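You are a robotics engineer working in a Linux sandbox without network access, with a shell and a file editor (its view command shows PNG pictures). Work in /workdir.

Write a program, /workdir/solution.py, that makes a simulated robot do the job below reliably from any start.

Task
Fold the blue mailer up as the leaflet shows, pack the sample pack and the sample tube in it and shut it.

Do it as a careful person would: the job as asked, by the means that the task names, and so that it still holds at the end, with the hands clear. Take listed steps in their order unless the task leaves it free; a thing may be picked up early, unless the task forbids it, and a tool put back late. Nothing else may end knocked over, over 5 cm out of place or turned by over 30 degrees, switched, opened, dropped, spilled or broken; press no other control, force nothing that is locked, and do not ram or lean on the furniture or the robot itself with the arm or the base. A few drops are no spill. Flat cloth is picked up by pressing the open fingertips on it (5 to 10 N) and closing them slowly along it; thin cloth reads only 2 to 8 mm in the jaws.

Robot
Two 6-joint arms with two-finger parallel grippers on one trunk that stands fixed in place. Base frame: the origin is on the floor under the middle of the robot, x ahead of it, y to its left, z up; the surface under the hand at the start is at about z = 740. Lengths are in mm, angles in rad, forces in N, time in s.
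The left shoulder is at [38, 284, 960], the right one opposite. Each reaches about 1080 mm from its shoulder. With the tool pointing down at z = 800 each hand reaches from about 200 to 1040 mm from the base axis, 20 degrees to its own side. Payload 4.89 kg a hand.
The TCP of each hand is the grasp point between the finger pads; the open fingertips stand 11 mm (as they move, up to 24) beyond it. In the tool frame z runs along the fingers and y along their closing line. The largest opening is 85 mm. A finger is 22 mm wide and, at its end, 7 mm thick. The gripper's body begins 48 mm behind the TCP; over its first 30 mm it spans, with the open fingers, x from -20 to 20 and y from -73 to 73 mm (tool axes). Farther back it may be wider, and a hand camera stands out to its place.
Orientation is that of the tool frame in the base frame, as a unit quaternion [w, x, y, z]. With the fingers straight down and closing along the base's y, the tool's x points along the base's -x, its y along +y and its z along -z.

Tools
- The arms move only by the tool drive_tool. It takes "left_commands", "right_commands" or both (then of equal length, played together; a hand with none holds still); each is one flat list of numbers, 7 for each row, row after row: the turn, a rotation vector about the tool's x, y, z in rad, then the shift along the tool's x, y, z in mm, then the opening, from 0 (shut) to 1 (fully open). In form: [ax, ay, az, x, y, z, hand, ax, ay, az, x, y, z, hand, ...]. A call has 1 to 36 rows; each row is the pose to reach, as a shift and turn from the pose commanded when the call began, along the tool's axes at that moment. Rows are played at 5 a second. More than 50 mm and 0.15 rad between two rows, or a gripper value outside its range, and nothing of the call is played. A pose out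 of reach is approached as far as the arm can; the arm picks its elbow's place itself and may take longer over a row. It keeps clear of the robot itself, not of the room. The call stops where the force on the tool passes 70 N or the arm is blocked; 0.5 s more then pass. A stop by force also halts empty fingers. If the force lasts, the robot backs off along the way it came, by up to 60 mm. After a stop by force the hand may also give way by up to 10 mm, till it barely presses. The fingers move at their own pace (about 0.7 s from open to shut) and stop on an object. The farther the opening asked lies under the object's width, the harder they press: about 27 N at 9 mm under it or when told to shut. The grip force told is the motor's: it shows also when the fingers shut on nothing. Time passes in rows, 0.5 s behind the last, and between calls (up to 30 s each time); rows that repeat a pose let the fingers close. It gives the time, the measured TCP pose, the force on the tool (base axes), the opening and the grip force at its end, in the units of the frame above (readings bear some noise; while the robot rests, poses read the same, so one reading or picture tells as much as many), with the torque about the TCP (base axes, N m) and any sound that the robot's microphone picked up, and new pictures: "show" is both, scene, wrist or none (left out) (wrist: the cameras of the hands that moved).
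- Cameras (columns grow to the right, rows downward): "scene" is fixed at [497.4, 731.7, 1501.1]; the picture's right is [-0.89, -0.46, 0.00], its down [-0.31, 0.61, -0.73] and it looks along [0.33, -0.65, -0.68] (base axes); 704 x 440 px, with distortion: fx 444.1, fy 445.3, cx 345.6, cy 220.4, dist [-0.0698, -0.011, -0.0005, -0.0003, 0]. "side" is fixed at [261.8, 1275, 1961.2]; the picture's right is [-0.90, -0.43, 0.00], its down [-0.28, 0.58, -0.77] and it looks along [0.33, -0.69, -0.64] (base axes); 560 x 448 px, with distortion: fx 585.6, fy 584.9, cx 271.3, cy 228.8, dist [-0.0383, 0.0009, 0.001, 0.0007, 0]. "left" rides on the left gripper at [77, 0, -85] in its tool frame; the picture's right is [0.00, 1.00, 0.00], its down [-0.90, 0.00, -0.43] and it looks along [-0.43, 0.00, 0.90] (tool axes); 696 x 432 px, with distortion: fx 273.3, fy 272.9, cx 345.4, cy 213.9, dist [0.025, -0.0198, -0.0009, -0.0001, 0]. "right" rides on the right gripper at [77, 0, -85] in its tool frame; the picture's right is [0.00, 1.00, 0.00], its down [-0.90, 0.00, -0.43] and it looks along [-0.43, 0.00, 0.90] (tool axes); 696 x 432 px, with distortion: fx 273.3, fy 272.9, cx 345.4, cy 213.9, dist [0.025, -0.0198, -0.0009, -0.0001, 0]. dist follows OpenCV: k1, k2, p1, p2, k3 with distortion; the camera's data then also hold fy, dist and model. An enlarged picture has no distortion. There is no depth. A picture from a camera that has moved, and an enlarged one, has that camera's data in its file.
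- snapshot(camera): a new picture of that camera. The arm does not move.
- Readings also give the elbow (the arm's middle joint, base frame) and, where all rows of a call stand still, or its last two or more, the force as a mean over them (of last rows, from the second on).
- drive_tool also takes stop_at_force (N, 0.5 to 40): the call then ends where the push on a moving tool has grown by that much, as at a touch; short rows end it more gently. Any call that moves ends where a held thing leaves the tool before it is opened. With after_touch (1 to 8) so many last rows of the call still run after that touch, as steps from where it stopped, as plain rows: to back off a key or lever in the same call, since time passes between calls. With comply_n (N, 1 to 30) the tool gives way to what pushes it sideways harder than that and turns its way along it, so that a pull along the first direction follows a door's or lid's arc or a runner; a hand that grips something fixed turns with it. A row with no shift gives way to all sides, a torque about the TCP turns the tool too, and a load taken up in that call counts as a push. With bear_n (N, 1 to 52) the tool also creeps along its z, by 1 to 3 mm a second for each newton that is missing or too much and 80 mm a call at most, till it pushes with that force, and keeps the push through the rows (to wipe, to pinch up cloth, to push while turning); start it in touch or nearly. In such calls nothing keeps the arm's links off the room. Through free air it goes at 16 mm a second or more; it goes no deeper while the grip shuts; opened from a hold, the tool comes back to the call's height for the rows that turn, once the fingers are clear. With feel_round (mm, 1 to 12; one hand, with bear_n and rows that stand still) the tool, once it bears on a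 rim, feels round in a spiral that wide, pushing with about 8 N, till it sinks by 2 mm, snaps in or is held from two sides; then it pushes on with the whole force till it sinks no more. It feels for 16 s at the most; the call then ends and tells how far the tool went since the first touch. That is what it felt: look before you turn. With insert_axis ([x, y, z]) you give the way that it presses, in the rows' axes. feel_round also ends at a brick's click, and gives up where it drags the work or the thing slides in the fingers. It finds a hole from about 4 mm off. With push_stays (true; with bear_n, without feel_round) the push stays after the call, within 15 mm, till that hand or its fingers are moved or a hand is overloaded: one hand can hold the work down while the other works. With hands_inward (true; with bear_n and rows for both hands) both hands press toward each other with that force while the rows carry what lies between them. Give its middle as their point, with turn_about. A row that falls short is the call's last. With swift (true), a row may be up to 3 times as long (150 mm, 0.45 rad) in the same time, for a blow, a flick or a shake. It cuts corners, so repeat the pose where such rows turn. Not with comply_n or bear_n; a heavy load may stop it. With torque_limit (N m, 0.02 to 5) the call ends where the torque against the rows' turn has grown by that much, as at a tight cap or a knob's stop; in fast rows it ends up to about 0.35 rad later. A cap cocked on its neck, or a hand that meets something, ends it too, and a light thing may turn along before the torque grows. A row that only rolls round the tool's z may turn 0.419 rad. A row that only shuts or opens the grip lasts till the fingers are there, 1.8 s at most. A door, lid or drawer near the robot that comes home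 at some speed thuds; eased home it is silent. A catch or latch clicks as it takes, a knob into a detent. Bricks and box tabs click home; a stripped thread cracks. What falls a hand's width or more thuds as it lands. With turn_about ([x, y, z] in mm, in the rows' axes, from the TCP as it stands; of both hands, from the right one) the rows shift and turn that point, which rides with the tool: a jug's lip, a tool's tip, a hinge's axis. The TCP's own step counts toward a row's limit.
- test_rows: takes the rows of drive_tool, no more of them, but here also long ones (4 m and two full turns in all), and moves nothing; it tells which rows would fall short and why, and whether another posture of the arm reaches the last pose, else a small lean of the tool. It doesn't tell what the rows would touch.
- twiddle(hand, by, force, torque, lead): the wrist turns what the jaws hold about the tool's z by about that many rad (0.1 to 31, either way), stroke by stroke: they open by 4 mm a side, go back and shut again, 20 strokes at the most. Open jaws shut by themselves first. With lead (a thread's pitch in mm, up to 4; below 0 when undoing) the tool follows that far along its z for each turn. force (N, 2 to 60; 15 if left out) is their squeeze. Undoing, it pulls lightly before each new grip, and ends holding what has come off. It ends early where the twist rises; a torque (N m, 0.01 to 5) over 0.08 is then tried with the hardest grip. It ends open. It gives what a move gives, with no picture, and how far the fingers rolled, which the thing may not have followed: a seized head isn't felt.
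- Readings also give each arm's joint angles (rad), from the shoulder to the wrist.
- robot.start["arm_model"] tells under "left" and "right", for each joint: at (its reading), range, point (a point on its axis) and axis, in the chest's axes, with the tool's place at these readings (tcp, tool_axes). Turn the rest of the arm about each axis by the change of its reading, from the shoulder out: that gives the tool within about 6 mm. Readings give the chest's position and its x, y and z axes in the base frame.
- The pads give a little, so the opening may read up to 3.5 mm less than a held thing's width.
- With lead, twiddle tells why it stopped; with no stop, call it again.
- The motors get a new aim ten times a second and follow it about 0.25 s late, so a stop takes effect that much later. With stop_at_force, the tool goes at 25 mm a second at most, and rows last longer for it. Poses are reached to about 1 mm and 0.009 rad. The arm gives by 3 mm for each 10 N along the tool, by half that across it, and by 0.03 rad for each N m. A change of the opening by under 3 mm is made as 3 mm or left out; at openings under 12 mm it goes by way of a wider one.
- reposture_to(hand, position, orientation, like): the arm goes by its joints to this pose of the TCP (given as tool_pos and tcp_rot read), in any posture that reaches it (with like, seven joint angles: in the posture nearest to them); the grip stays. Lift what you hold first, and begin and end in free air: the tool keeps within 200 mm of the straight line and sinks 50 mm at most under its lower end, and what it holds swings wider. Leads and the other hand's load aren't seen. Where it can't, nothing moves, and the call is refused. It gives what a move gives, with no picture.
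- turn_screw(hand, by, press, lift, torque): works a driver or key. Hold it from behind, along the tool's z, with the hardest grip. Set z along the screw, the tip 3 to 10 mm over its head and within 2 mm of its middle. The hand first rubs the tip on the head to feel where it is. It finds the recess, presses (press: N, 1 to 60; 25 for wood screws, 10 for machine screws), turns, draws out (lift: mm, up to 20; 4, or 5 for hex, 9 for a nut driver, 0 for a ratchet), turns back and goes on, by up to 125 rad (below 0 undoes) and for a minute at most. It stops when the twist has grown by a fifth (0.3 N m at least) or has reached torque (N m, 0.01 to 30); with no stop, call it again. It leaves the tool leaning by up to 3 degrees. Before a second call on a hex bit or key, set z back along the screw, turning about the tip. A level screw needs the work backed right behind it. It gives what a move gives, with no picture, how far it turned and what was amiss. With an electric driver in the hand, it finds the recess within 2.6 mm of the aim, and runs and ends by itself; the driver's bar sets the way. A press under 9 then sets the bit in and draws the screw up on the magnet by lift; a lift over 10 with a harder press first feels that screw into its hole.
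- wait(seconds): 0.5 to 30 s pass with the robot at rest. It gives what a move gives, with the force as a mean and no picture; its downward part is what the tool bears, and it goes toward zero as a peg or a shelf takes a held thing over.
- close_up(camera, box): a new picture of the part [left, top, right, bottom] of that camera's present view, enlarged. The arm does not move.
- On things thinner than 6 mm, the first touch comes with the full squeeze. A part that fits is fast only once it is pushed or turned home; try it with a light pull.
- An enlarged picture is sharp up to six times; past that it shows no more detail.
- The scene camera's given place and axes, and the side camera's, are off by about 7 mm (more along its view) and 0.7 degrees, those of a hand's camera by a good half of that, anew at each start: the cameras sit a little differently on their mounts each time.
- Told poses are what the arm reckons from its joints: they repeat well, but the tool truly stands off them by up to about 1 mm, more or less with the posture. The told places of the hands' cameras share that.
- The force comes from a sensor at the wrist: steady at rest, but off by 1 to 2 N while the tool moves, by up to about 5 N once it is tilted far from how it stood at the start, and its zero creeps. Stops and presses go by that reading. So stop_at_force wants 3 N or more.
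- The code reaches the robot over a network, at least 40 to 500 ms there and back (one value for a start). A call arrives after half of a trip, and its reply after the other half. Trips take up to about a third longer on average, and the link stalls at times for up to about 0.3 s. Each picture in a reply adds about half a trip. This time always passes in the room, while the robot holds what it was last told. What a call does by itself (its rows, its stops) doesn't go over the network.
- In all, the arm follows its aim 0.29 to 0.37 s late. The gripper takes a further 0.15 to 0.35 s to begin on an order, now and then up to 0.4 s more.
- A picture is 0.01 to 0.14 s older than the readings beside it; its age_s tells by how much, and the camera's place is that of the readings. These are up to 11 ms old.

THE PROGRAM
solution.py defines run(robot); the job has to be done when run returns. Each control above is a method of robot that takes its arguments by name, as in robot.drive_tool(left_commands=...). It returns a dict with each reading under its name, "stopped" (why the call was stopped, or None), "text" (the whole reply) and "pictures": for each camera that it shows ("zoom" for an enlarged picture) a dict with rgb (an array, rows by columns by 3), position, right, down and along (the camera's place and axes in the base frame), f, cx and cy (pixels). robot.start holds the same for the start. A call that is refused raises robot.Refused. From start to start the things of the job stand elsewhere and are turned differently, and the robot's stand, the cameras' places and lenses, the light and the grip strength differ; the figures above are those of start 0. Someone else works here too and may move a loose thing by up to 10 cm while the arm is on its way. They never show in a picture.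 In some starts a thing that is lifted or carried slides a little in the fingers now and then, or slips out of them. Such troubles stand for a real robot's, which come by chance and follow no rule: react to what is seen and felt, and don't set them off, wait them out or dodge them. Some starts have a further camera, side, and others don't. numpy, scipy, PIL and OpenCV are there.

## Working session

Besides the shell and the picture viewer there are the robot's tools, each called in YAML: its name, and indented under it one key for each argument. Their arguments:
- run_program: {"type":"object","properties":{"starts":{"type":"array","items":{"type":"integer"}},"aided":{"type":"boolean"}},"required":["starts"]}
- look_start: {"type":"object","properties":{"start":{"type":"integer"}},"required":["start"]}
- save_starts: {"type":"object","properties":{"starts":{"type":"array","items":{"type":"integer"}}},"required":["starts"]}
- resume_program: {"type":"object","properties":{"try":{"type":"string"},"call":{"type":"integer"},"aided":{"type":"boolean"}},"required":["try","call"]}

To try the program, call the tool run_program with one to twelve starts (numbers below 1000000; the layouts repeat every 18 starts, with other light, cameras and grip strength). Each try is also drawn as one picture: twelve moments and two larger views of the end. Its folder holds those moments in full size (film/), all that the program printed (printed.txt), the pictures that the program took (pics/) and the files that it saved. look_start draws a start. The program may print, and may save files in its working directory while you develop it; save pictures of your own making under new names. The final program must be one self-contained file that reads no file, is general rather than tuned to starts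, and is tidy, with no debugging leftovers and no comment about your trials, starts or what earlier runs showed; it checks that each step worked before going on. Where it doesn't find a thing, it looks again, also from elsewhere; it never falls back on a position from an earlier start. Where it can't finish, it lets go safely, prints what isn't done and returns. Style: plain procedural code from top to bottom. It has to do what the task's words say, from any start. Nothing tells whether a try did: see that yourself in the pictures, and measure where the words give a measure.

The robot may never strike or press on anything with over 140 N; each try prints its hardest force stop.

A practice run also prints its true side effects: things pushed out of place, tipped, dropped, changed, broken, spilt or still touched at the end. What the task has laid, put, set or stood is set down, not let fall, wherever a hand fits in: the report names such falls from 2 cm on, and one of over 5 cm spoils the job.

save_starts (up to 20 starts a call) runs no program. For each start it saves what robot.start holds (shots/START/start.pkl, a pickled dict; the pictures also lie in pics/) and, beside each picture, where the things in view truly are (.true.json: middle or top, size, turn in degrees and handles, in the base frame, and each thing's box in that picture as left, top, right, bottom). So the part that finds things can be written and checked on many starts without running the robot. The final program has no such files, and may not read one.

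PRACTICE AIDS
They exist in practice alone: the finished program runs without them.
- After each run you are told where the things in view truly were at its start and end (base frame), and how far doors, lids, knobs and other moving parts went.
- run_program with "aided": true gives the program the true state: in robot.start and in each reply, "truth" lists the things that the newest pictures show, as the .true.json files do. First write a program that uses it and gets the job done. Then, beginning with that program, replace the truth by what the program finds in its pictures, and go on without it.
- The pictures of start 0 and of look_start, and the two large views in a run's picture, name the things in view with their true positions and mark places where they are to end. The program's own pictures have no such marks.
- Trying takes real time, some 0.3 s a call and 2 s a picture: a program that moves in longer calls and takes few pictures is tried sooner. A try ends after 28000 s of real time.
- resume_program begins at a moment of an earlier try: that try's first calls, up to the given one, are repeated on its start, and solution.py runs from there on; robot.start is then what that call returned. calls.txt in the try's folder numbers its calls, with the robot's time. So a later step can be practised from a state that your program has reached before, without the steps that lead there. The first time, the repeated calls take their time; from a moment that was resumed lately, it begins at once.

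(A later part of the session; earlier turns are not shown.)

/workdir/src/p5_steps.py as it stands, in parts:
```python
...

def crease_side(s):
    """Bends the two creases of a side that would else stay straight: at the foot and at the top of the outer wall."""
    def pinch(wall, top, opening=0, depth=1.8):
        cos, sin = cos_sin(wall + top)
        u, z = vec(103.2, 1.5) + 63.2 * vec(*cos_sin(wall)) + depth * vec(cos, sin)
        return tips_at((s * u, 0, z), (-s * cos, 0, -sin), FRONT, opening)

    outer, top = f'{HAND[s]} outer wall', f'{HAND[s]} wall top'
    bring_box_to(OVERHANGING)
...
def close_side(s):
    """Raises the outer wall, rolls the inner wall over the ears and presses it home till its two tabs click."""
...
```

```bash
cd /workdir
cat > lg.sh <<'E'
#!/bin/bash
# lg.sh run from to : compact log
sed -n "/^== $2 /,/^== $3 /p" /workdir/runs/$1/log.txt | sed -E 's/np.int64//g; s/ err \[\[.*//; s/stopped in row ([0-9]+) \((.)[a-z]+ hand\): (.{14}).*/STOP\1\2 \3/; s/^  //' | cut -c1-${4:-170}
E
chmod +x lg.sh; ./lg.sh 029_start15 3 9 | grep -v "look:\|^==\|hold_down:516"
```

```text
16 37.3 lay_out_blank:838  | l[0,1,0]w0.0 r[0,0,1]w0.0
SUPPORT 14 ((141), (148))
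17 39.4 lay_out_blank:841  | l[-1,-2,3]w0.0 r[0,0,1]w0.0
18 48.0 lay_out_blank:842  mailer[657, 0, 742, -92, 0] | l[-2,2,4]w0.0 r[0,-1,0]w0.0
19 49.3 lay_out_blank:843  | l[0,0,0]w0.0 r[0,-1,0]w0.0
MEASURE True [655.8, -0.3, -91.8] ([657.0, 0.0], -92.0) ((457), (466)) 
21 56.2 hold_down:527  | l[-1,5,-1]w0.0 r[1,0,1]w50.4
22 57.5 hold_down:528  | l[-2,5,-1]w0.0 r[0,-3,10]w50.8
23 61.5 crease_back_wall:906 bw=67 fw=5 mailer[695, -2, 799, -92, 67] | l[-1,4,-3]w0.0 r[0,-3,11]w50.8
24 64.6 crease_back_wall:907 bw=26 fw=1 mailer[664, -1, 769, -92, 27] | l[-1,6,-2]w0.0 r[0,0,10]w50.8
25 66.5 crease_back_wall:908  | l[-1,6,-2]w0.0 r[0,0,0]w50.4
26 68.2 crease_back_wall:909  | l[-1,6,-2]w0.0 r[0,0,0]w50.4
27 70.7 crease_back_wall:910  mailer[656, 0, 742, -92, 0] | l[-1,6,-2]w0.0 r[0,1,0]w50.4
MEASURE True [655.3, -0.0, -91.8] ([656.0, 0.0], -92.0) ((437), (460)) bw=24 lid=1 tf=-1 lbe=-1(0) llw=-1 rbe=0(0) rlw=-0(0)
29 79.3 hold_down:527  | l[-1,3,-1]w0.0 r[-3,1,1]w70.4
30 80.6 hold_down:528  | l[-1,3,0]w0.0 r[-1,1,12]w70.8
31 87.9 fold_back_wall:933 lid=2 bw=133 | l[0,1,3]w0.0 r[-1,2,12]w70.8
32 89.4 fold_back_wall:934 lid=-8 bw=144 lbe=-18 | l[2,8,14]w0.0 r[-1,0,11]w70.8
33 98.0 fold_back_wall:935 lid=-10 lbe=-25 | l[2,6,11]w0.0 r[-1,0,11]w70.8
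34 103.7 fold_back_wall:936 bw=85 lid=1 rbe=-11 lbe=-11 | l[-1,2,0]w0.0 r[0,0,11]w70.8
35 105.0 fold_back_wall:937  mailer[654, 0, 741, -91, 0] | l[-1,2,0]w0.0 r[-2,2,1]w70.4
MEASURE True [653.2, 0.0, -91.5] ([654.0, 0.0], -91.0) ((474), (484)) bw=84 lid=1(1) tf=1(0) lbe=-12 llw=-0(0) rbe=-10(-11) rlw=-1(0)
37 112.0 hold_down:527  | l[-2,6,-2]w0.0 r[0,0,1]w70.4
38 113.3 hold_down:528  | l[-2,6,-2]w0.0 r[0,-1,11]w71.3
39 117.0 fold_front_wall:949 fw=141 bw=82 lfe=-11 rfe=-11 mailer[656, 0, 741, -92, 0] | l[-2,-4,11]w0.0 r[1,3,9]w71.3
40 125.7 fold_front_wall:950 fw=144 lfe=-21 rfe=-21 | l[-1,-2,7]w0.0 r[1,3,9]w71.3
41 127.6 fold_front_wall:951 fw=85 lfe=-8 rfe=-8 | l[-2,5,-2]w0.0 r[0,2,10]w71.3
MEASURE True [655.5, 0.6, -92.3] ([656.0, 0.0], -92.0) ((600), (619)) fw=84(85) bw=83 lid=-0(1) tf=1(0) lfe=-7(-8) lbe=-12 llw=-1(0) rfe=-7(-8) rbe=-12 rlw=-1(0)
44 135.1 hold_down:527  | l[0,1,0]w0.0 r[-1,0,1]w36.3
45 137.3 hold_down:528  | l[0,1,0]w0.0 r[0,-1,15]w36.8
46 142.4 fold_ears:973 lfe=161 fw=79 | l[0,0,1]w0.0 r[-1,-1,15]w36.8
47 147.1 fold_ears:974  | l[1,0,1]w0.0 r[0,-1,15]w36.8
48 149.9 fold_ears:975 lfe=93 | l[0,1,0]w0.0 r[0,1,15]w36.8
49 155.3 fold_ears:973 lbe=158 bw=78 | l[-2,1,0]w0.0 r[-1,0,15]w36.8
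50 159.9 fold_ears:974  | l[-1,1,0]w0.0 r[-1,0,15]w36.8
51 162.6 fold_ears:975 lbe=91 lfe=74 | l[-1,2,1]w0.0 r[0,1,14]w36.8
MEASURE True [654.6, 0.7, -92.2] ([656.0, 0.0], -92.0) ((447), (473)) fw=77(78) bw=77 lid=0(1) tf=1(0) lfe=-3(74) lbe=89(91) llw=-1(0) rfe=-5(-8) rbe=-13 rlw=-2(0)
TROUBLE the left front ear stays at -3 degrees
MEASURE True [654.8, 0.7, -92.2] ([656.0, 0.0], -92.0) ((433), (453)) fw=77(78) bw=77 lid=0(1) tf=1(0) lfe=-3(74) lbe=90(91) llw=-1(0) rfe=-5(-8) rbe=-13 rlw=-1(0)
54 171.2 hold_down:527  | l[-2,2,0]w0.0 r[-1,0,1]w36.8
55 173.4 hold_down:528  | l[-2,1,0]w0.0 r[1,-3,18]w36.8
56 178.6 fold_ears:973 lfe=162 fw=77 | l[0,-1,0]w0.0 r[2,-1,15]w36.3
57 183.2 fold_ears:974  | l[0,-1,0]w0.0 r[2,-1,15]w36.3
58 185.9 fold_ears:975 lfe=96 lbe=73 | l[0,1,0]w0.0 r[2,0,15]w36.3
MEASURE True [654.8, 0.6, -92.2] ([656.0, 0.0], -92.0) ((407), (437)) fw=78(77) bw=77 lid=1(1) tf=0(0) lfe=95(96) lbe=76(73) llw=-1(0) rfe=-5(-8) rbe=-13 rlw=-1(0)
60 194.2 hold_down:527  | l[0,0,1]w36.3 r[-3,3,2]w0.0
61 196.5 hold_down:528  | l[-2,-2,14]w36.8 r[-3,3,2]w0.0
62 201.6 fold_ears:973 rfe=162 fw=79 | l[-1,-2,13]w36.8 r[-1,1,1]w0.0
63 206.2 fold_ears:974  | l[-2,-2,14]w36.8 r[-1,1,2]w0.0
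64 208.9 fold_ears:975 rfe=93 | l[-2,-2,14]w36.8 r[-3,2,2]w0.0
65 214.4 fold_ears:973 rbe=157 | l[-2,-2,14]w36.8 r[-2,1,2]w0.0
66 219.0 fold_ears:974  | l[-2,-2,14]w36.8 r[-2,1,2]w0.0
67 222.6 fold_ears:975 rbe=91 rfe=75 | l[-2,-2,14]w36.8 r[-3,2,2]w0.0
MEASURE True [655.2, 0.2, -92.2] ([656.0, 0.0], -92.0) ((470), (498)) fw=78(78) bw=77 lid=1(1) tf=1(0) lfe=95(96) lbe=77(73) llw=-0(0) rfe=73(75) rbe=90(91) rlw=-0(0)
```

```bash
cd /workdir; ./lg.sh 029_start15 9 12 200 | grep -v "look:\|^==" | sed -E 's/ (lid|tf|llw|rlw)=-?[0-9](\(-?[0-9]\))?//g; s/crease_side/cs/; s/close_side/CS/; s/hold_down/hd/' | awk 'NR<=9 || NR>=36' | head -75
```

```text
69 231.1 slide_box:857  | l[0,0,1]w85.1 r[0,0,1]w36.8
70 232.2 slide_box:858  | l[0,0,1]w85.1 r[0,0,1]w2.8
71 234.6 slide_box:861 fw=87 bw=76 mailer[600, -1, 742, -90, 0] | l[0,1,0]w85.1 r[0,-1,0]w2.8
72 236.3 slide_box:862 fw=85 | l[0,0,0]w85.1 r[0,0,0]w29.9
73 237.6 slide_box:863  | l[0,0,0]w85.1 r[0,0,0]w29.9
MEASURE True [599.2, -0.5, -90.3] ([601.0, -1.0], -90.0) ((561), (606)) fw=85(85) bw=75 lfe=95(96) lbe=77(73) rfe=74(75) rbe=90(91)
75 244.7 hd:527  | l[0,3,0]w36.3 r[1,0,1]w23.7
76 246.0 hd:528  | l[-1,3,1]w36.3 r[2,-3,15]w23.9
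77 249.3 cs:1006 liw=7 lwt=8 low=29 | l[-2,1,-1]w36.8 r[1,-2,14]w23.9
104 316.4 slide_box:858  | l[0,1,0]w85.1 r[0,-1,0]w2.8
105 317.9 slide_box:861 fw=88 mailer[660, 0, 742, -90, 0] | l[-1,1,1]w85.1 r[0,-1,1]w2.8
106 319.6 slide_box:862 fw=85 | l[-1,1,1]w85.1 r[0,-1,1]w29.9
107 320.9 slide_box:863  | l[-1,1,0]w85.1 r[0,0,0]w29.9
MEASURE True [658.8, -0.2, -90.2] ([660.0, 0.0], -90.0) ((611), (673)) fw=85 bw=75 lfe=93(94) lbe=87 low=39(41) lwt=57(52) liw=-2(1) rfe=79(90) rbe=89(90) row=40(43) 
109 327.8 hd:527  | l[0,1,0]w0.0 r[0,-1,1]w23.9
110 329.1 hd:528  | l[0,2,-1]w0.0 r[-1,-4,14]w23.9
111 332.5 right_back_wall:1030 bw=85 | l[0,3,0]w0.0 r[0,-4,14]w23.9
MEASURE True [658.6, 0.0, -90.2] ([660.0, 0.0], -90.0) ((625), (679)) fw=85 bw=85 lfe=93(94) lbe=88 low=39(41) lwt=57(52) liw=-2(1) rfe=87(90) rbe=90 row=40(43) rw
113 340.2 hd:527 lwt=61 low=51 mailer[660, -3, 741, -90, 0] | l[-1,2,1]w85.1 r[0,0,0]w23.9
114 341.6 hd:528  | l[-1,2,1]w85.1 r[1,-4,14]w24.4
115 343.9 CS:1052 lwt=53 low=83 | l[-2,1,1]w85.1 r[1,-4,13]w23.9
116 345.6 CS:1054 liw=5 lwt=64 low=60 mailer[660, -11, 742, -90, 0] | l[-6,3,-1]w73.6 r[2,-4,14]w24.4
117 346.9 CS:1054 liw=10 lwt=80 low=56 | l[-6,2,0]w69.9 r[3,-3,16]w24.8
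118 348.2 CS:1054 liw=17 lwt=86 low=59 mailer[661, -9, 744, -90, 1] | l[2,2,0]w68.8 r[1,-2,15]w24.4
119 350.1 CS:1055 liw=105 lwt=12 low=76 lfe=113 lbe=111 fw=89 bw=89 row=42 mailer[661, -6, 741, -90, 0] | l[12,-7,40]w60.7 r[-1,1,11]w23.9
120 351.4 CS:1061 liw=109 lwt=8 low=78 lfe=117 lbe=115 fw=91 bw=91 | l[18,-5,40]w59.6 r[-2,0,11]w23.9
121 352.5 CS:1063 liw=111 lfe=115 lbe=113 | l[20,-4,35]w60.0 r[-2,0,11]w24.4
122 353.9 CS:1063 low=77 lfe=113 lbe=96 bw=87 mailer[661, -2, 741, -90, 0] | l[-1,0,1]w60.0 r[0,-1,2]w23.9 STOP2r the held thing
123 354.9 CS:1063 liw=114 lwt=5 | l[17,2,33]w60.5 r[-3,3,13]w24.4
124 356.0 CS:1063  | l[21,-1,33]w60.0 r[-2,1,14]w24.4
125 357.1 CS:1063 lfe=111 lbe=94 mailer[661, 2, 741, -90, 0] | l[19,-1,30]w59.6 r[-3,1,14]w24.4
126 359.7 CS:1064 lbe=92 | l[20,0,29]w59.6 r[-4,1,14]w24.8
127 362.0 CS:1065 liw=118 lwt=1 lfe=106 | l[22,1,29]w59.6 r[-5,1,15]w24.8
128 363.1 CS:1066 liw=112 low=67 lwt=5 lfe=86 lbe=86 fw=86 mailer[659, 11, 765, -89, 13] | l[16,8,-20]w59.1 r[-7,-11,45]w25.5
129 364.5 CS:1067 low=71 lfe=101 lbe=100 mailer[659, 12, 759, -89, 10] | l[3,3,-12]w59.1 r[-8,-8,38]w25.5
130 366.0 CS:1068 low=75 lfe=109 lbe=107 fw=89 mailer[660, 13, 753, -89, 6] | l[1,5,-9]w59.1 r[-9,-5,30]w25.5
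131 366.9 CS:1069 low=67 lfe=87 lbe=87 fw=87 mailer[659, 11, 765, -89, 13] | l[10,7,-17]w59.1 r[-8,-10,44]w26.0
132 368.8 CS:1060 liw=118 low=84 lwt=-1 lfe=103 lbe=91 bw=85 mailer[660, 10, 741, -90, 0] | l[1,-3,13]w59.1 r[-2,0,14]w24.4
133 370.8 CS:1061 low=88 lwt=3 lfe=110 fw=90 | l[1,-4,17]w55.2 r[-2,0,13]w24.4
134 371.9 CS:1063 liw=124 low=84 lfe=90 lbe=89 fw=87 | l[-6,-2,15]w55.2 r[-2,0,14]w24.4
135 373.0 CS:1063  | l[3,-4,13]w54.7 r[-2,0,14]w24.4
136 374.1 CS:1063  | l[9,-3,12]w54.7 r[-2,-1,15]w24.4
137 375.2 CS:1063 lwt=5 | l[14,0,9]w54.5 r[-4,-1,14]w24.8
138 377.9 CS:1064 rfe=88 | l[13,0,8]w54.1 r[-4,-1,14]w24.8
139 379.8 CS:1065 liw=121 lwt=7 | l[13,1,8]w53.6 r[-4,-1,14]w24.8
140 380.9 CS:1066 liw=118 low=78 lwt=2 lfe=88 fw=86 mailer[658, 23, 768, -89, 15] | l[20,6,-28]w55.9 r[-10,-9,43]w26.0
141 382.2 CS:1067 liw=120 lwt=-0 mailer[659, 23, 765, -89, 13] | l[-1,2,-9]w55.9 r[-10,-6,40]w26.0
142 384.0 CS:1068 liw=118 low=81 lwt=3 lfe=93 lbe=93 mailer[660, 22, 757, -90, 9] | l[-5,2,-8]w54.7 r[-8,-3,33]w25.5
143 384.9 CS:1069 low=77 lwt=0 lfe=88 lbe=88 mailer[659, 20, 769, -89, 15] | l[17,5,-26]w55.9 r[-6,-8,45]w25.5
144 386.8 CS:1060 low=85 lwt=6 lfe=95 lbe=91 rfe=83 bw=88 mailer[660, 14, 743, -89, 1] | l[-7,0,-2]w54.7 r[2,-2,18]w24.4
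145 387.9 CS:1061 low=88 mailer[660, 13, 741, -89, 0] | l[-10,-2,10]w55.2 r[3,1,15]w24.4
146 389.0 CS:1063 low=86 | l[-8,-3,12]w54.7 r[3,0,16]w24.4
147 390.1 CS:1063 liw=120 low=84 lfe=89 | l[-6,-2,10]w54.7 r[3,0,16]w24.4
148 391.2 CS:1063  | l[0,0,9]w54.7 r[3,0,16]w24.4
149 392.4 CS:1063 lbe=89 | l[5,1,7]w54.7 r[3,0,16]w24.4
150 395.0 CS:1064  | l[5,2,8]w54.5 r[2,0,16]w24.4
151 396.9 CS:1065 lwt=8 | l[5,-2,8]w54.5 r[2,0,15]w24.4
152 398.1 CS:1066 liw=119 low=77 lwt=-0 bw=86 mailer[659, 29, 772, -89, 17] | l[5,3,-11]w56.4 r[3,-4,24]w27.1
153 399.4 CS:1067 liw=121 lwt=-2 rfe=78 row=32 mailer[660, 30, 769, -90, 16] | l[-18,-3,7]w55.9 r[5,0,21]w27.1
154 401.1 CS:1068 low=83 lfe=98 lbe=98 rfe=76 rbe=89 row=24 mailer[660, 29, 759, -90, 10] | l[-18,-1,1]w55.2 r[6,0,19]w26.9
155 402.0 CS:1069 low=76 lfe=88 lbe=88 row=27 mailer[659, 26, 773, -89, 18] | l[4,3,-12]w55.9 r[5,-3,25]w27.6
156 403.9 CS:1060 low=90 lfe=114 lbe=91 row=7 fw=91 bw=89 mailer[660, 20, 744, -90, 1] | l[-10,-1,0]w55.2 r[5,-1,16]w25.3
157 405.6 CS:1061 low=84 lwt=5 lfe=89 row=21 fw=86 mailer[661, 9, 742, -90, 0] | l[0,0,-1]w54.7 r[0,-1,3]w23.9 STOP2r the held thing
158 406.6 CS:1061 bw=86 | l[-11,-1,12]w55.2 r[3,0,15]w24.4
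159 407.7 CS:1063 lbe=89 | l[-3,-2,11]w54.7 r[3,0,15]w24.4
160 408.8 CS:1063  | l[5,1,10]w54.7 r[3,0,15]w24.4
161 409.9 CS:1063  | l[8,2,10]w54.7 r[1,-1,16]w24.4
162 411.0 CS:1063  mailer[660, 14, 741, -90, 0] | l[10,0,11]w54.5 r[-2,-3,16]w24.4
163 413.6 CS:1064  | l[9,0,10]w54.1 r[-3,-4,16]w24.8
164 414.7 CS:1065  | l[4,0,8]w54.1 r[-3,-3,15]w24.8
165 415.8 CS:1066 liw=119 low=77 lwt=-0 mailer[660, 24, 769, -89, 16] | l[19,7,-28]w55.9 r[-9,-8,44]w26.0
166 417.1 CS:1067  mailer[660, 24, 766, -89, 13] | l[-1,2,-9]w55.9 r[-11,-5,40]w26.0
167 418.8 CS:1068 low=81 lwt=2 lfe=94 lbe=94 mailer[661, 23, 757, -89, 9] | l[-6,2,-6]w55.2 r[-8,-3,31]w25.5
168 419.8 CS:1069 low=77 lwt=-1 lfe=88 lbe=88 mailer[660, 21, 769, -89, 16] | l[17,7,-27]w55.9 r[-7,-8,44]w26.0
MEASURE True [651.9, 34.8, -94.9] ([653.0, 34.0], -95.0) ((424), (556)) fw=85(85) bw=81 lfe=93(88) lbe=91 low=46(47) lwt=4(13) liw=83(73) rfe=85(76) rbe=91 row=48 r
```

```bash
cd /workdir && ls && wc -l src/*.py && cat mk.sh lg.sh && ls runs | tail -20
```

```text
__pycache__
a0.py
a1.py
a2.py
a3.py
a4.py
a5.py
cmd.pkl
kin.py
lg.sh
lib.py
m1.py
m2.py
mk.sh
ms.py
mysim.py
pics
real.py
runs
shots
solution.py
src
start0
states
steps.py
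t.py
tmp1.py
vis.py
vt.py
vt2.py
vt3.py
   77 src/dev_tail.py
  147 src/p1_head.py
  241 src/p2_vision.py
  231 src/p3_motion.py
  155 src/p4_items.py
  446 src/p5_steps.py
 1297 total
#!/bin/bash
# mk.sh [dev [extra python]]
cd /workdir; cat src/p?_*.py > solution.py
if [ "$1" = dev ]; then cat src/dev_tail.py >> solution.py; echo "$2" >> solution.py; fi
python -c "import ast;ast.parse(open('solution.py').read())"; wc -l solution.py
#!/bin/bash
# lg.sh run from to : compact log
sed -n "/^== $2 /,/^== $3 /p" /workdir/runs/$1/log.txt | sed -E 's/np.int64//g; s/ err \[\[.*//; s/stopped in row ([0-9]+) \((.)[a-z]+ hand\): (.{14}).*/STOP\1\2 \3/; s/^  //' | cut -c1-${4:-170}
026_start0
026_start12
026_start15
026_start16
026_start22
026_start27
027_start0
027_start12
027_start15
027_start16
027_start4
027_start9
028_start0
028_start12
028_start15
028_start16
028_start4
028_start9
029_start15
029_start4
```

```bash
cd /workdir && cat src/p1_head.py src/p2*.py
```

```text
"""Folds the blue mailer, packs the sample tube and the sample pack in it and shuts it.

The mailer's frame: u to its right, v toward its lid, z up from the table, origin under the middle of its base.
A side s is -1 (left) or +1 (right), for hands and for parts of the mailer alike. Angles are in degrees.
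Card springs back to about half of what it was bent, so flaps that must stay up are bent well past upright.
"""
import re
from itertools import combinations_with_replacement

import cv2
import numpy as np
from scipy.spatial import cKDTree
from scipy.spatial.transform import Rotation

HAND = {-1: 'left', 1: 'right'}
SIDES = (-1, 1)
TABLE = 740.0
UP = (0, 0, 1)
DOWN = (0, 0, -1)
FRONT = (0, -1, 0)
CAMERA_ON_TOOL = (77, 0, -85)
CARRY = 16
EAR_UP = 60
BLANK_MIDDLE = (0, 62, 0)

# How far behind the table's edge the base lies: while the front wall overhangs it, and while the side flaps do.
FOLDING, OVERHANGING = 80, 20

# Fingertips in two opposite notches of the flat blank's outline cage it.
CORNER_PAIRS = [((-170.5, 70), (170.5, -70)), ((-170.5, -70), (170.5, 70)),
                ((-170.5, -70), (104.5, 245)), ((-104.5, 245), (170.5, -70))]

# For each thing to pack: its size; the size, depth and height of its coloured part; how high and how tightly it is
# gripped; and the fingertips' place and lean where it is let go in the box.
PACK, TUBE = 'sample pack', 'sample tube'
ITEMS = {TUBE: dict(length=136, width=26, colour=(120, 22), flanks=(3, 11), seen_at=12,
                    grip=4, squeeze=6, berth=(8, 33, 15), lean=25),
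         PACK: dict(length=85, width=52, colour=(85, 52), flanks=(17, 17), seen_at=10,
                    grip=9, squeeze=5, berth=(20, -13, 24), lean=0)}

# What is known at the moment: the last reply, each hand's commanded pose, the mailer's pose and folds, and so on.
now = {}


class Failed(Exception):
    """A step did not do what it should."""


# ---------------------------------------------------------------- geometry

def vec(*values):
    return np.array(values, float)


def unit(v):
    return np.asarray(v, float) / np.linalg.norm(v)


def cos_sin(degrees):
    return np.cos(np.radians(degrees)), np.sin(np.radians(degrees))


def wrap(degrees):
    return (degrees + 180) % 360 - 180


def turn(axis, degrees):
    return Rotation.from_rotvec(np.asarray(axis, float) * np.radians(degrees)).as_matrix()


def axes(z, x):
    """The rotation with this z axis and an x axis as near to x as can be."""
    z = unit(z)
    x = unit(x - z * (z @ x))
    return np.column_stack([x, np.cross(z, x), z])


def to_base(points, place=None):
    """From the mailer's frame, as it lies at place = (x, y, yaw), to the base frame."""
    x, y, yaw = now['place'] if place is None else place
    return np.asarray(points, float) @ turn(UP, yaw).T + (x, y, TABLE)


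def to_mailer(points, place=None):
    x, y, yaw = now['place'] if place is None else place
    return (np.asarray(points, float) - (x, y, TABLE)) @ turn(UP, yaw)


def rectangle(u0, u1, v0, v1):
    return [(u0, v0), (u1, v0), (u1, v1), (u0, v1)]


def make_panels():
    """The flat blank: for each panel its parent, a point of its crease, the way it leads off, and its outline."""
    ear = [(100, 64.5), (154, 65), (158, 68), (158, 106), (135, 120), (100, 122)]
    wing = [(92, 126), (102, 127), (112, 133), (127, 149), (146, 180), (146, 217), (92, 237)]
    half_tuck = [(87.5, 244), (87.5, 281), (84.8, 291), (77.5, 298.3), (67.5, 301)]
    table = [('base', None, (0, 0), (0, 0), rectangle(-103.2, 103.2, -61.4, 61.4)),
             ('front wall', 'base', (0, -61.4), (0, -1), rectangle(-100.5, 100.5, -124.4, -61.4)),
             ('back wall', 'base', (0, 61.4), (0, 1), rectangle(-100.5, 100.5, 61.4, 124.4)),
             ('lid', 'back wall', (0, 124.4), (0, 1), rectangle(-92, 92, 124.4, 244)),
             ('tuck', 'lid', (0, 244), (0, 1), half_tuck + [(-u, v) for u, v in half_tuck[::-1]])]
    for s in SIDES:
        side = HAND[s] + ' '
        for name, parent, crease, outline in (
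                ('front ear', 'front wall', 100, [(u, -v) for u, v in ear]),
                ('back ear', 'back wall', 100, ear),
                ('wing', 'lid', 92, wing),
                ('outer wall', 'base', 103.2, rectangle(103.2, 166.4, -62, 62)),
                ('wall top', side + 'outer wall', 166.4, rectangle(166.4, 173, -58, 58)),
                ('inner wall', side + 'wall top', 173, [(173, -58), (235, -55), (235, 55), (173, 58)])):
            table.append((side + name, parent, (s * crease, 0), (s, 0), [(s * u, v) for u, v in outline]))
    panels = {}
    for name, parent, pivot, way, outline in table:
        corners = np.array(outline, float)
        along = np.roll(corners, -1, 0) - corners
        normals = along[:, ::-1] * (1, -1) / np.linalg.norm(along, axis=1)[:, None]
        normals *= np.sign(((corners - corners.mean(0)) * normals).sum(1))[:, None]
        rim = [(*(a + d * f), *n) for a, d, n in zip(corners, along, normals)
               for count in [int(np.linalg.norm(d) / 6)] for f in (np.arange(count) + 0.5) / max(count, 1)]
        panels[name] = dict(parent=parent, pivot=vec(*pivot, 0), axis=vec(way[1], -way[0], 0),
                            corners=corners, normals=normals, rim=np.array(rim))
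    for name, panel in panels.items():
        beyond = panel['rim'][:, :2] + 0.3 * panel['rim'][:, 2:]
        joined = [covers(other, beyond) for key, other in panels.items() if name == other['parent'] or key == panel['parent']]
        panel['cut'] = ~np.any(joined, 0)
    return panels


def covers(panel, points):
    """Which of these points of the flat blank lie on the panel."""
    return (points @ panel['normals'].T <= (panel['corners'] * panel['normals']).sum(1) + 0.6).all(1)


def panel_poses(place, folds):
    """For each panel the rotation and shift that take its flat coordinates to the base frame."""
    poses = {'base': (turn(UP, place[2]), vec(place[0], place[1], TABLE + 1.5))}
    for name, panel in PANELS.items():
        if panel['parent']:
            rotation, origin = poses[panel['parent']]
            folded = rotation @ turn(panel['axis'], folds[name])
            poses[name] = (folded, origin + (rotation - folded) @ panel['pivot'])
    return poses


PANELS = make_panels()
CREASES = [name for name in PANELS if name != 'base']


# ---------------------------------------------------------------- seeing

def make_view(side, picture):
    """A hand camera's picture with its colour maps."""
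    red, green, blue = cv2.GaussianBlur(picture['rgb'].astype(np.float32), (0, 0), 0.6).transpose(2, 0, 1)
    purity = np.where(blue > green, (blue - red) / (blue + red + 20), 0)
    dark = (np.maximum(np.maximum(red, green), blue) < 52) & (green - red < 14) & (purity < 0.4)
    maps = {'purity': purity, 'blueness': blue - (red + green) / 2, 'dark': dark,
            'grey': np.minimum(np.minimum(red, green), blue),
            PACK: (green - blue > 0.35 * green + 15) & (red > 0.95 * green) & (red < 1.5 * green),
            TUBE: (red - green > 0.11 * red + 6) & (green - blue < 0.9 * (red - green)) & (blue < 1.1 * green + 5)}
    return dict(picture, side=side, **{name: values.astype(np.float32) for name, values in maps.items()})


def camera(view, mount=None):
    """The camera's place and axes (columns: right, down, along), corrected for how it sits on its mount."""
    mount = now['mount'][view['side']] if mount is None else mount
    told = np.column_stack([view['right'], view['down'], view['along']])
    return view['position'] + told @ mount[:3], told @ turn(mount[3:], 1)


def project(view, points, mount=None):
    position, rotation = camera(view, mount)
    local = (points - position) @ rotation
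    depth = np.maximum(local[..., 2], 1e-3)
    x, y = local[..., 0] / depth, local[..., 1] / depth
    k1, k2, p1, p2, k3 = view.get('dist', np.zeros(5))
    r2 = np.minimum(x * x + y * y, 2.5)
    scale = 1 + r2 * (k1 + r2 * (k2 + r2 * k3))
    x, y = x * scale + 2 * p1 * x * y + p2 * (r2 + 2 * x * x), y * scale + p1 * (r2 + 2 * y * y) + 2 * p2 * x * y
    return np.clip(np.stack([view['f'] * x + view['cx'], view.get('fy', view['f']) * y + view['cy']], -1), -9e3, 9e3)


def read(view, layer, pixels):
    """A colour map's values at a 2-D array of pixels; outside the picture all counts as dark."""
    return cv2.remap(view[layer], pixels.astype(np.float32), None, cv2.INTER_LINEAR, borderValue=float(layer == 'dark'))


def hidden_by(poses, eye, points):
    """For the ray to each point and each panel: the share of the way at which they meet (inf if they don't)."""
    shares = []
    for name, (rotation, origin) in poses.items():
        start, way = (eye - origin) @ rotation, (points - eye) @ rotation
        share = -start[2] / np.where(np.abs(way[:, 2]) < 1e-9, 1e-9, way[:, 2])
        hit = (share > 0) & covers(PANELS[name], start[:2] + share[:, None] * way[:, :2])
        shares.append(np.where(hit, share, np.inf))
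    return np.array(shares)


def visible_edges(view, poses, mount=None):
    """Points where the blue should end in this view: on the outline, and on cut edges that face the camera.

    Gives their panels' numbers, their flat coordinates, their places and a step outward from each.
    """
    eye = camera(view, mount)[0]
    parts = []
    for number, (name, (rotation, origin)) in enumerate(poses.items()):
        rim = PANELS[name]['rim']
        facing = unit(eye - origin - rotation[:, :2] @ rim[:, :2].mean(0)) @ rotation[:, 2]
        flat = np.column_stack([rim[:, :2], np.full(len(rim), 1.5 * np.sign(facing))])
        parts.append((np.full(len(rim), number), flat, flat @ rotation.T + origin, rim[:, 2:] @ rotation[:, :2].T,
                      np.cross(rim[:, 2:] @ rotation[:, :2].T, rotation[:, 2]), PANELS[name]['cut'],
                      np.full(len(rim), abs(facing) > 0.15)))
    number, flat, points, outward, tangent, cut, broad = (np.concatenate(part) for part in zip(*parts))
    ray = (points - eye) / np.linalg.norm(points - eye, axis=1)[:, None]
    step = np.cross(ray, tangent)
    step *= (np.sign((step * outward).sum(1)) / (np.linalg.norm(step, axis=1) + 1e-9))[:, None]
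    on_outline = np.all([np.isinf(hidden_by(poses, eye, points + far * step)).all(0) for far in (2.2, 5)], 0)
    in_front = (hidden_by(poses, eye, points) > 0.995).all(0) & (hidden_by(poses, eye, points + 3 * step) > 1.03).all(0)
    keep = broad & (on_outline | (cut & in_front & ((outward * ray).sum(1) < -0.35)))
    return number[keep], flat[keep], points[keep], step[keep]


def match_edges(view, points, step, reach, mount=None):
    """Looks across each edge, reach pixels to either side, for the nearest place where the blue ends.

    Gives the pixels found, the directions looked along, whether one was found and whether one could have been.
    """
    pixels = project(view, points, mount)
    across = project(view, points + step, mount) - pixels
    across /= np.linalg.norm(across, axis=1)[:, None] + 1e-9
    offsets = np.arange(-reach - 3, reach + 3.1, 0.5)
    lines = pixels[:, None] + offsets[:, None] * across[:, None]
    blueness, purity, dark = (read(view, layer, lines) for layer in ('blueness', 'purity', 'dark'))
    at = np.arange(6, len(offsets) - 6)
    before, fall, after = (blueness[:, at + k - 1] - blueness[:, at + k + 1] for k in (-1, 0, 1))
    beyond = np.min([purity[:, at + k] for k in range(1, 6)], 0)
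    good = ((fall > 7) & (fall >= before) & (fall > after) & (purity[:, at - 5] > 0.27)
            & (beyond < 0.6 * purity[:, at - 5]) & (dark[:, at + 6] < 0.5))
    best = np.argmin(np.where(good, np.abs(offsets[at]), np.inf), 1)
    pick = np.arange(len(pixels)), best
    fine = 0.25 * (after[pick] - before[pick]) / np.maximum(2 * fall[pick] - before[pick] - after[pick], 1e-6)
    found = pixels + (offsets[at][best] + fine)[:, None] * across
    middle = len(offsets) // 2
    return found, across, good[pick], dark[:, middle - 6:middle + 7].max(1) < 0.5


def support(views, place, folds, only=None, reach=2):
    """How many edge points of the model (or of some of its panels) the pictures bear out, and how many they could."""
    poses = panel_poses(place, folds)
    seen = total = 0
    for view in views:
        number, _, points, step = visible_edges(view, poses)
        keep = np.isin(number, [i for i, name in enumerate(poses) if only is None or name in only])
        if keep.any():
            _, _, found, free = match_edges(view, points[keep], step[keep], reach)
            seen, total = seen + (found & free).sum(), total + free.sum()
    return seen, total


def fit(views, place, folds, mount_play=0.0):
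    """Moves the model, its folds and (with mount_play) the cameras till its edges lie on those in the pictures."""
    def unpack(x):
        return panel_poses(x[:3], dict(zip(CREASES, x[3:-12]))), {-1: x[-12:-6], 1: x[-6:]}

    def misses(x):
        poses, mounts = unpack(x)
        rotations, origins = (np.array(part) for part in zip(*poses.values()))
        return np.concatenate([((project(view, np.einsum('nij,nj->ni', rotations[number], flat) + origins[number],
                                         mounts[view['side']]) - found) * across).sum(1)
                               for view, number, flat, found, across in matches])

    prior = np.r_[place, [folds[name] for name in CREASES], now['mount'][-1], now['mount'][1]]
    play = np.r_[30, 30, 10, [now['play'][name] for name in CREASES], np.tile([4, 4, 4, 0.4, 0.4, 0.4], 2) * mount_play]
    free = np.flatnonzero(play)
    x = prior.copy()
    for reach in (14, 9, 6, 4, 3, 2):
        poses, mounts = unpack(x)
        matches = []
        for view in views:
            number, flat, points, step = visible_edges(view, poses, mounts[view['side']])
            if len(points):
                found, across, ok, _ = match_edges(view, points, step, reach, mounts[view['side']])
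                matches.append((view, number[ok], flat[ok], found[ok], across[ok]))
        if sum(len(match[1]) for match in matches) < 20:
            break
        miss = misses(x)
        slopes = np.column_stack([(misses(x + 0.01 * np.eye(len(x))[i]) - miss) / 0.01 for i in free])
        change = np.zeros(len(free))
        for _ in range(5):
            weight = 0.5 / (1 + ((miss + slopes @ change) / (0.3 * reach)) ** 2)
            change = -np.linalg.solve(slopes.T * weight @ slopes + np.diag(play[free] ** -2.0),
                                      slopes.T * weight @ miss + (x - prior)[free] / play[free] ** 2)
        x[free] += change
    return x[:3], dict(zip(CREASES, x[3:-12])), unpack(x)[1]


def search(views, place, folds, shift, swing):
    """The rough pose, within shift mm and swing degrees of place, at which the model covers the blue best."""
    poses = panel_poses((0, 0, 0), folds)
    inside, rims = [], []
    for name, (rotation, origin) in poses.items():
        rim = PANELS[name]['rim'][::4]
        inside.append((rim[:, :2] - 3 * rim[:, 2:]) @ rotation[:, :2].T + origin)
        rims.append((rim[:, :2] + 14 * rim[:, 2:]) @ rotation[:, :2].T + origin)
    inside, rims = np.concatenate(inside), np.concatenate(rims)
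    steps = np.arange(-shift, shift + 1, 14)
    shifts = np.array([(place[0] + dx, place[1] + dy, 0) for dx in steps for dy in steps])
    best = (-np.inf, place)
    for yaw in place[2] + np.arange(-swing, swing + 1, 7.5):
        score = np.zeros(len(shifts))
        spin = turn(UP, yaw)
        for view in views:
            eye = (camera(view)[0] - (place[0], place[1], 0)) @ spin
            outside = rims[np.isinf(hidden_by(poses, eye, rims)).all(0)]
            for points, sign in ((inside, 1), (outside, -1)):
                pixels = project(view, shifts[:, None] + points @ spin.T)
                is_blue = read(view, 'purity', pixels) > 0.27
                score += sign * ((2 * is_blue - 1) * (1 - read(view, 'dark', pixels))).sum(1)
        if score.max() > best[0]:
            best = (score.max(), vec(*shifts[score.argmax(), :2], wrap(yaw)))
    return best[1]


def carried_by(crease):
    carried = [crease]
    for name in CREASES:
        if PANELS[name]['parent'] in carried:
            carried.append(name)
    return carried


def scan(views, place, folds, crease):
    """The angle of one crease that the pictures bear out best."""
    angles = np.arange(-9, 118, 3.0)
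    counts = np.array([support(views, place, {**folds, crease: angle}, carried_by(crease), 4) for angle in angles])
    return angles[np.argmax(1.5 * counts[:, 0] - 0.5 * counts[:, 1] - 0.03 * np.abs(angles - folds[crease]))]


def ground(centre, span, spacing, height):
    """A level square grid of points about a centre, at a height over the table."""
    steps = np.arange(-span, span + 0.1, spacing)
    return np.dstack([*np.meshgrid(centre[0] + steps, centre[1] + steps), np.full((len(steps),) * 2, TABLE + height)])


def find_edge(views):
    """The x of the table's near edge, from cameras that stand over the table; None if it is not seen."""
    points = ground((640, 0), 330, 1, 0)[::6, 180:480]
    found = []
    for view in views:
        pixels = project(view, points)
        grey = read(view, 'grey', pixels)
        unseen = (read(view, 'purity', pixels) > 0.27) | (pixels < 0).any(2) | (pixels > view['rgb'].shape[1::-1]).any(2)
        rise = np.where(cv2.dilate(unseen.astype(np.uint8), np.ones((1, 15)))[:, 2:-2], 0, grey[:, 4:] - grey[:, :-4])
        found.extend(points[0, 2 + rise.argmax(1), 0][rise.max(1) > 35])
    found = np.array(found)
    agreeing = max((found[np.abs(found - x) < 3] for x in found), key=len, default=[])
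    return agreeing.mean() if len(agreeing) >= 30 else None


def find_item(views, name, centre, span, lifted=0):
    """Where the pack or the tube is, as (x, y, yaw), within span of centre; None if it is not seen whole."""
    item = ITEMS[name]
    points = ground(centre, span, 1.5, lifted + item['seen_at'])
    sightings = []
    for view in views:
        mask = (read(view, name, project(view, points)) > 0.5).astype(np.uint8)
        mask = cv2.morphologyEx(cv2.morphologyEx(mask, cv2.MORPH_CLOSE, np.ones((9, 9))), cv2.MORPH_OPEN, np.ones((3, 3)))
        patches = sorted(cv2.findContours(mask, cv2.RETR_EXTERNAL, cv2.CHAIN_APPROX_NONE)[0], key=len)[-6:]
        # Glare may cut the colour in two, so pairs of patches are tried as well.
        for first, second in combinations_with_replacement(patches, 2):
            columns, rows = np.concatenate([first, second])[:, 0].T
            (x, y), (length, width), yaw = cv2.minAreaRect(points[rows, columns, :2].astype(np.float32))
            area = cv2.contourArea(first) + (0 if second is first else cv2.contourArea(second))
            if width > length:
                length, width, yaw = width, length, yaw + 90
            ray = (vec(x, y, points[0, 0, 2]) - camera(view)[0]) @ turn(UP, yaw)
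            slant = np.abs(ray[:2] / ray[2])
            excess = vec(length, width) - item['colour'] - item['flanks'] * slant
            if abs(excess[0]) < 11 and -11 < excess[1] < (45 if lifted else 11) and 1.5 ** 2 * area > 0.4 * length * width:
                sightings.append((np.linalg.norm(ray) + 20 * np.abs(excess).sum() * (second is not first), x, y, yaw))
    return vec(*min(sightings)[1:]) if sightings else None


def coloured_share(views, name, place, half_length, half_width, height):
    """The share of a level rectangle about a place that shows the colour of the pack or the tube."""
    u, v = np.meshgrid(np.linspace(-half_length, half_length, 60), np.linspace(-half_width, half_width, 40))
    points = to_base(np.dstack([u, v, np.full(u.shape, height)]), place)
    return max(read(view, name, project(view, points)).mean() for view in views)
```

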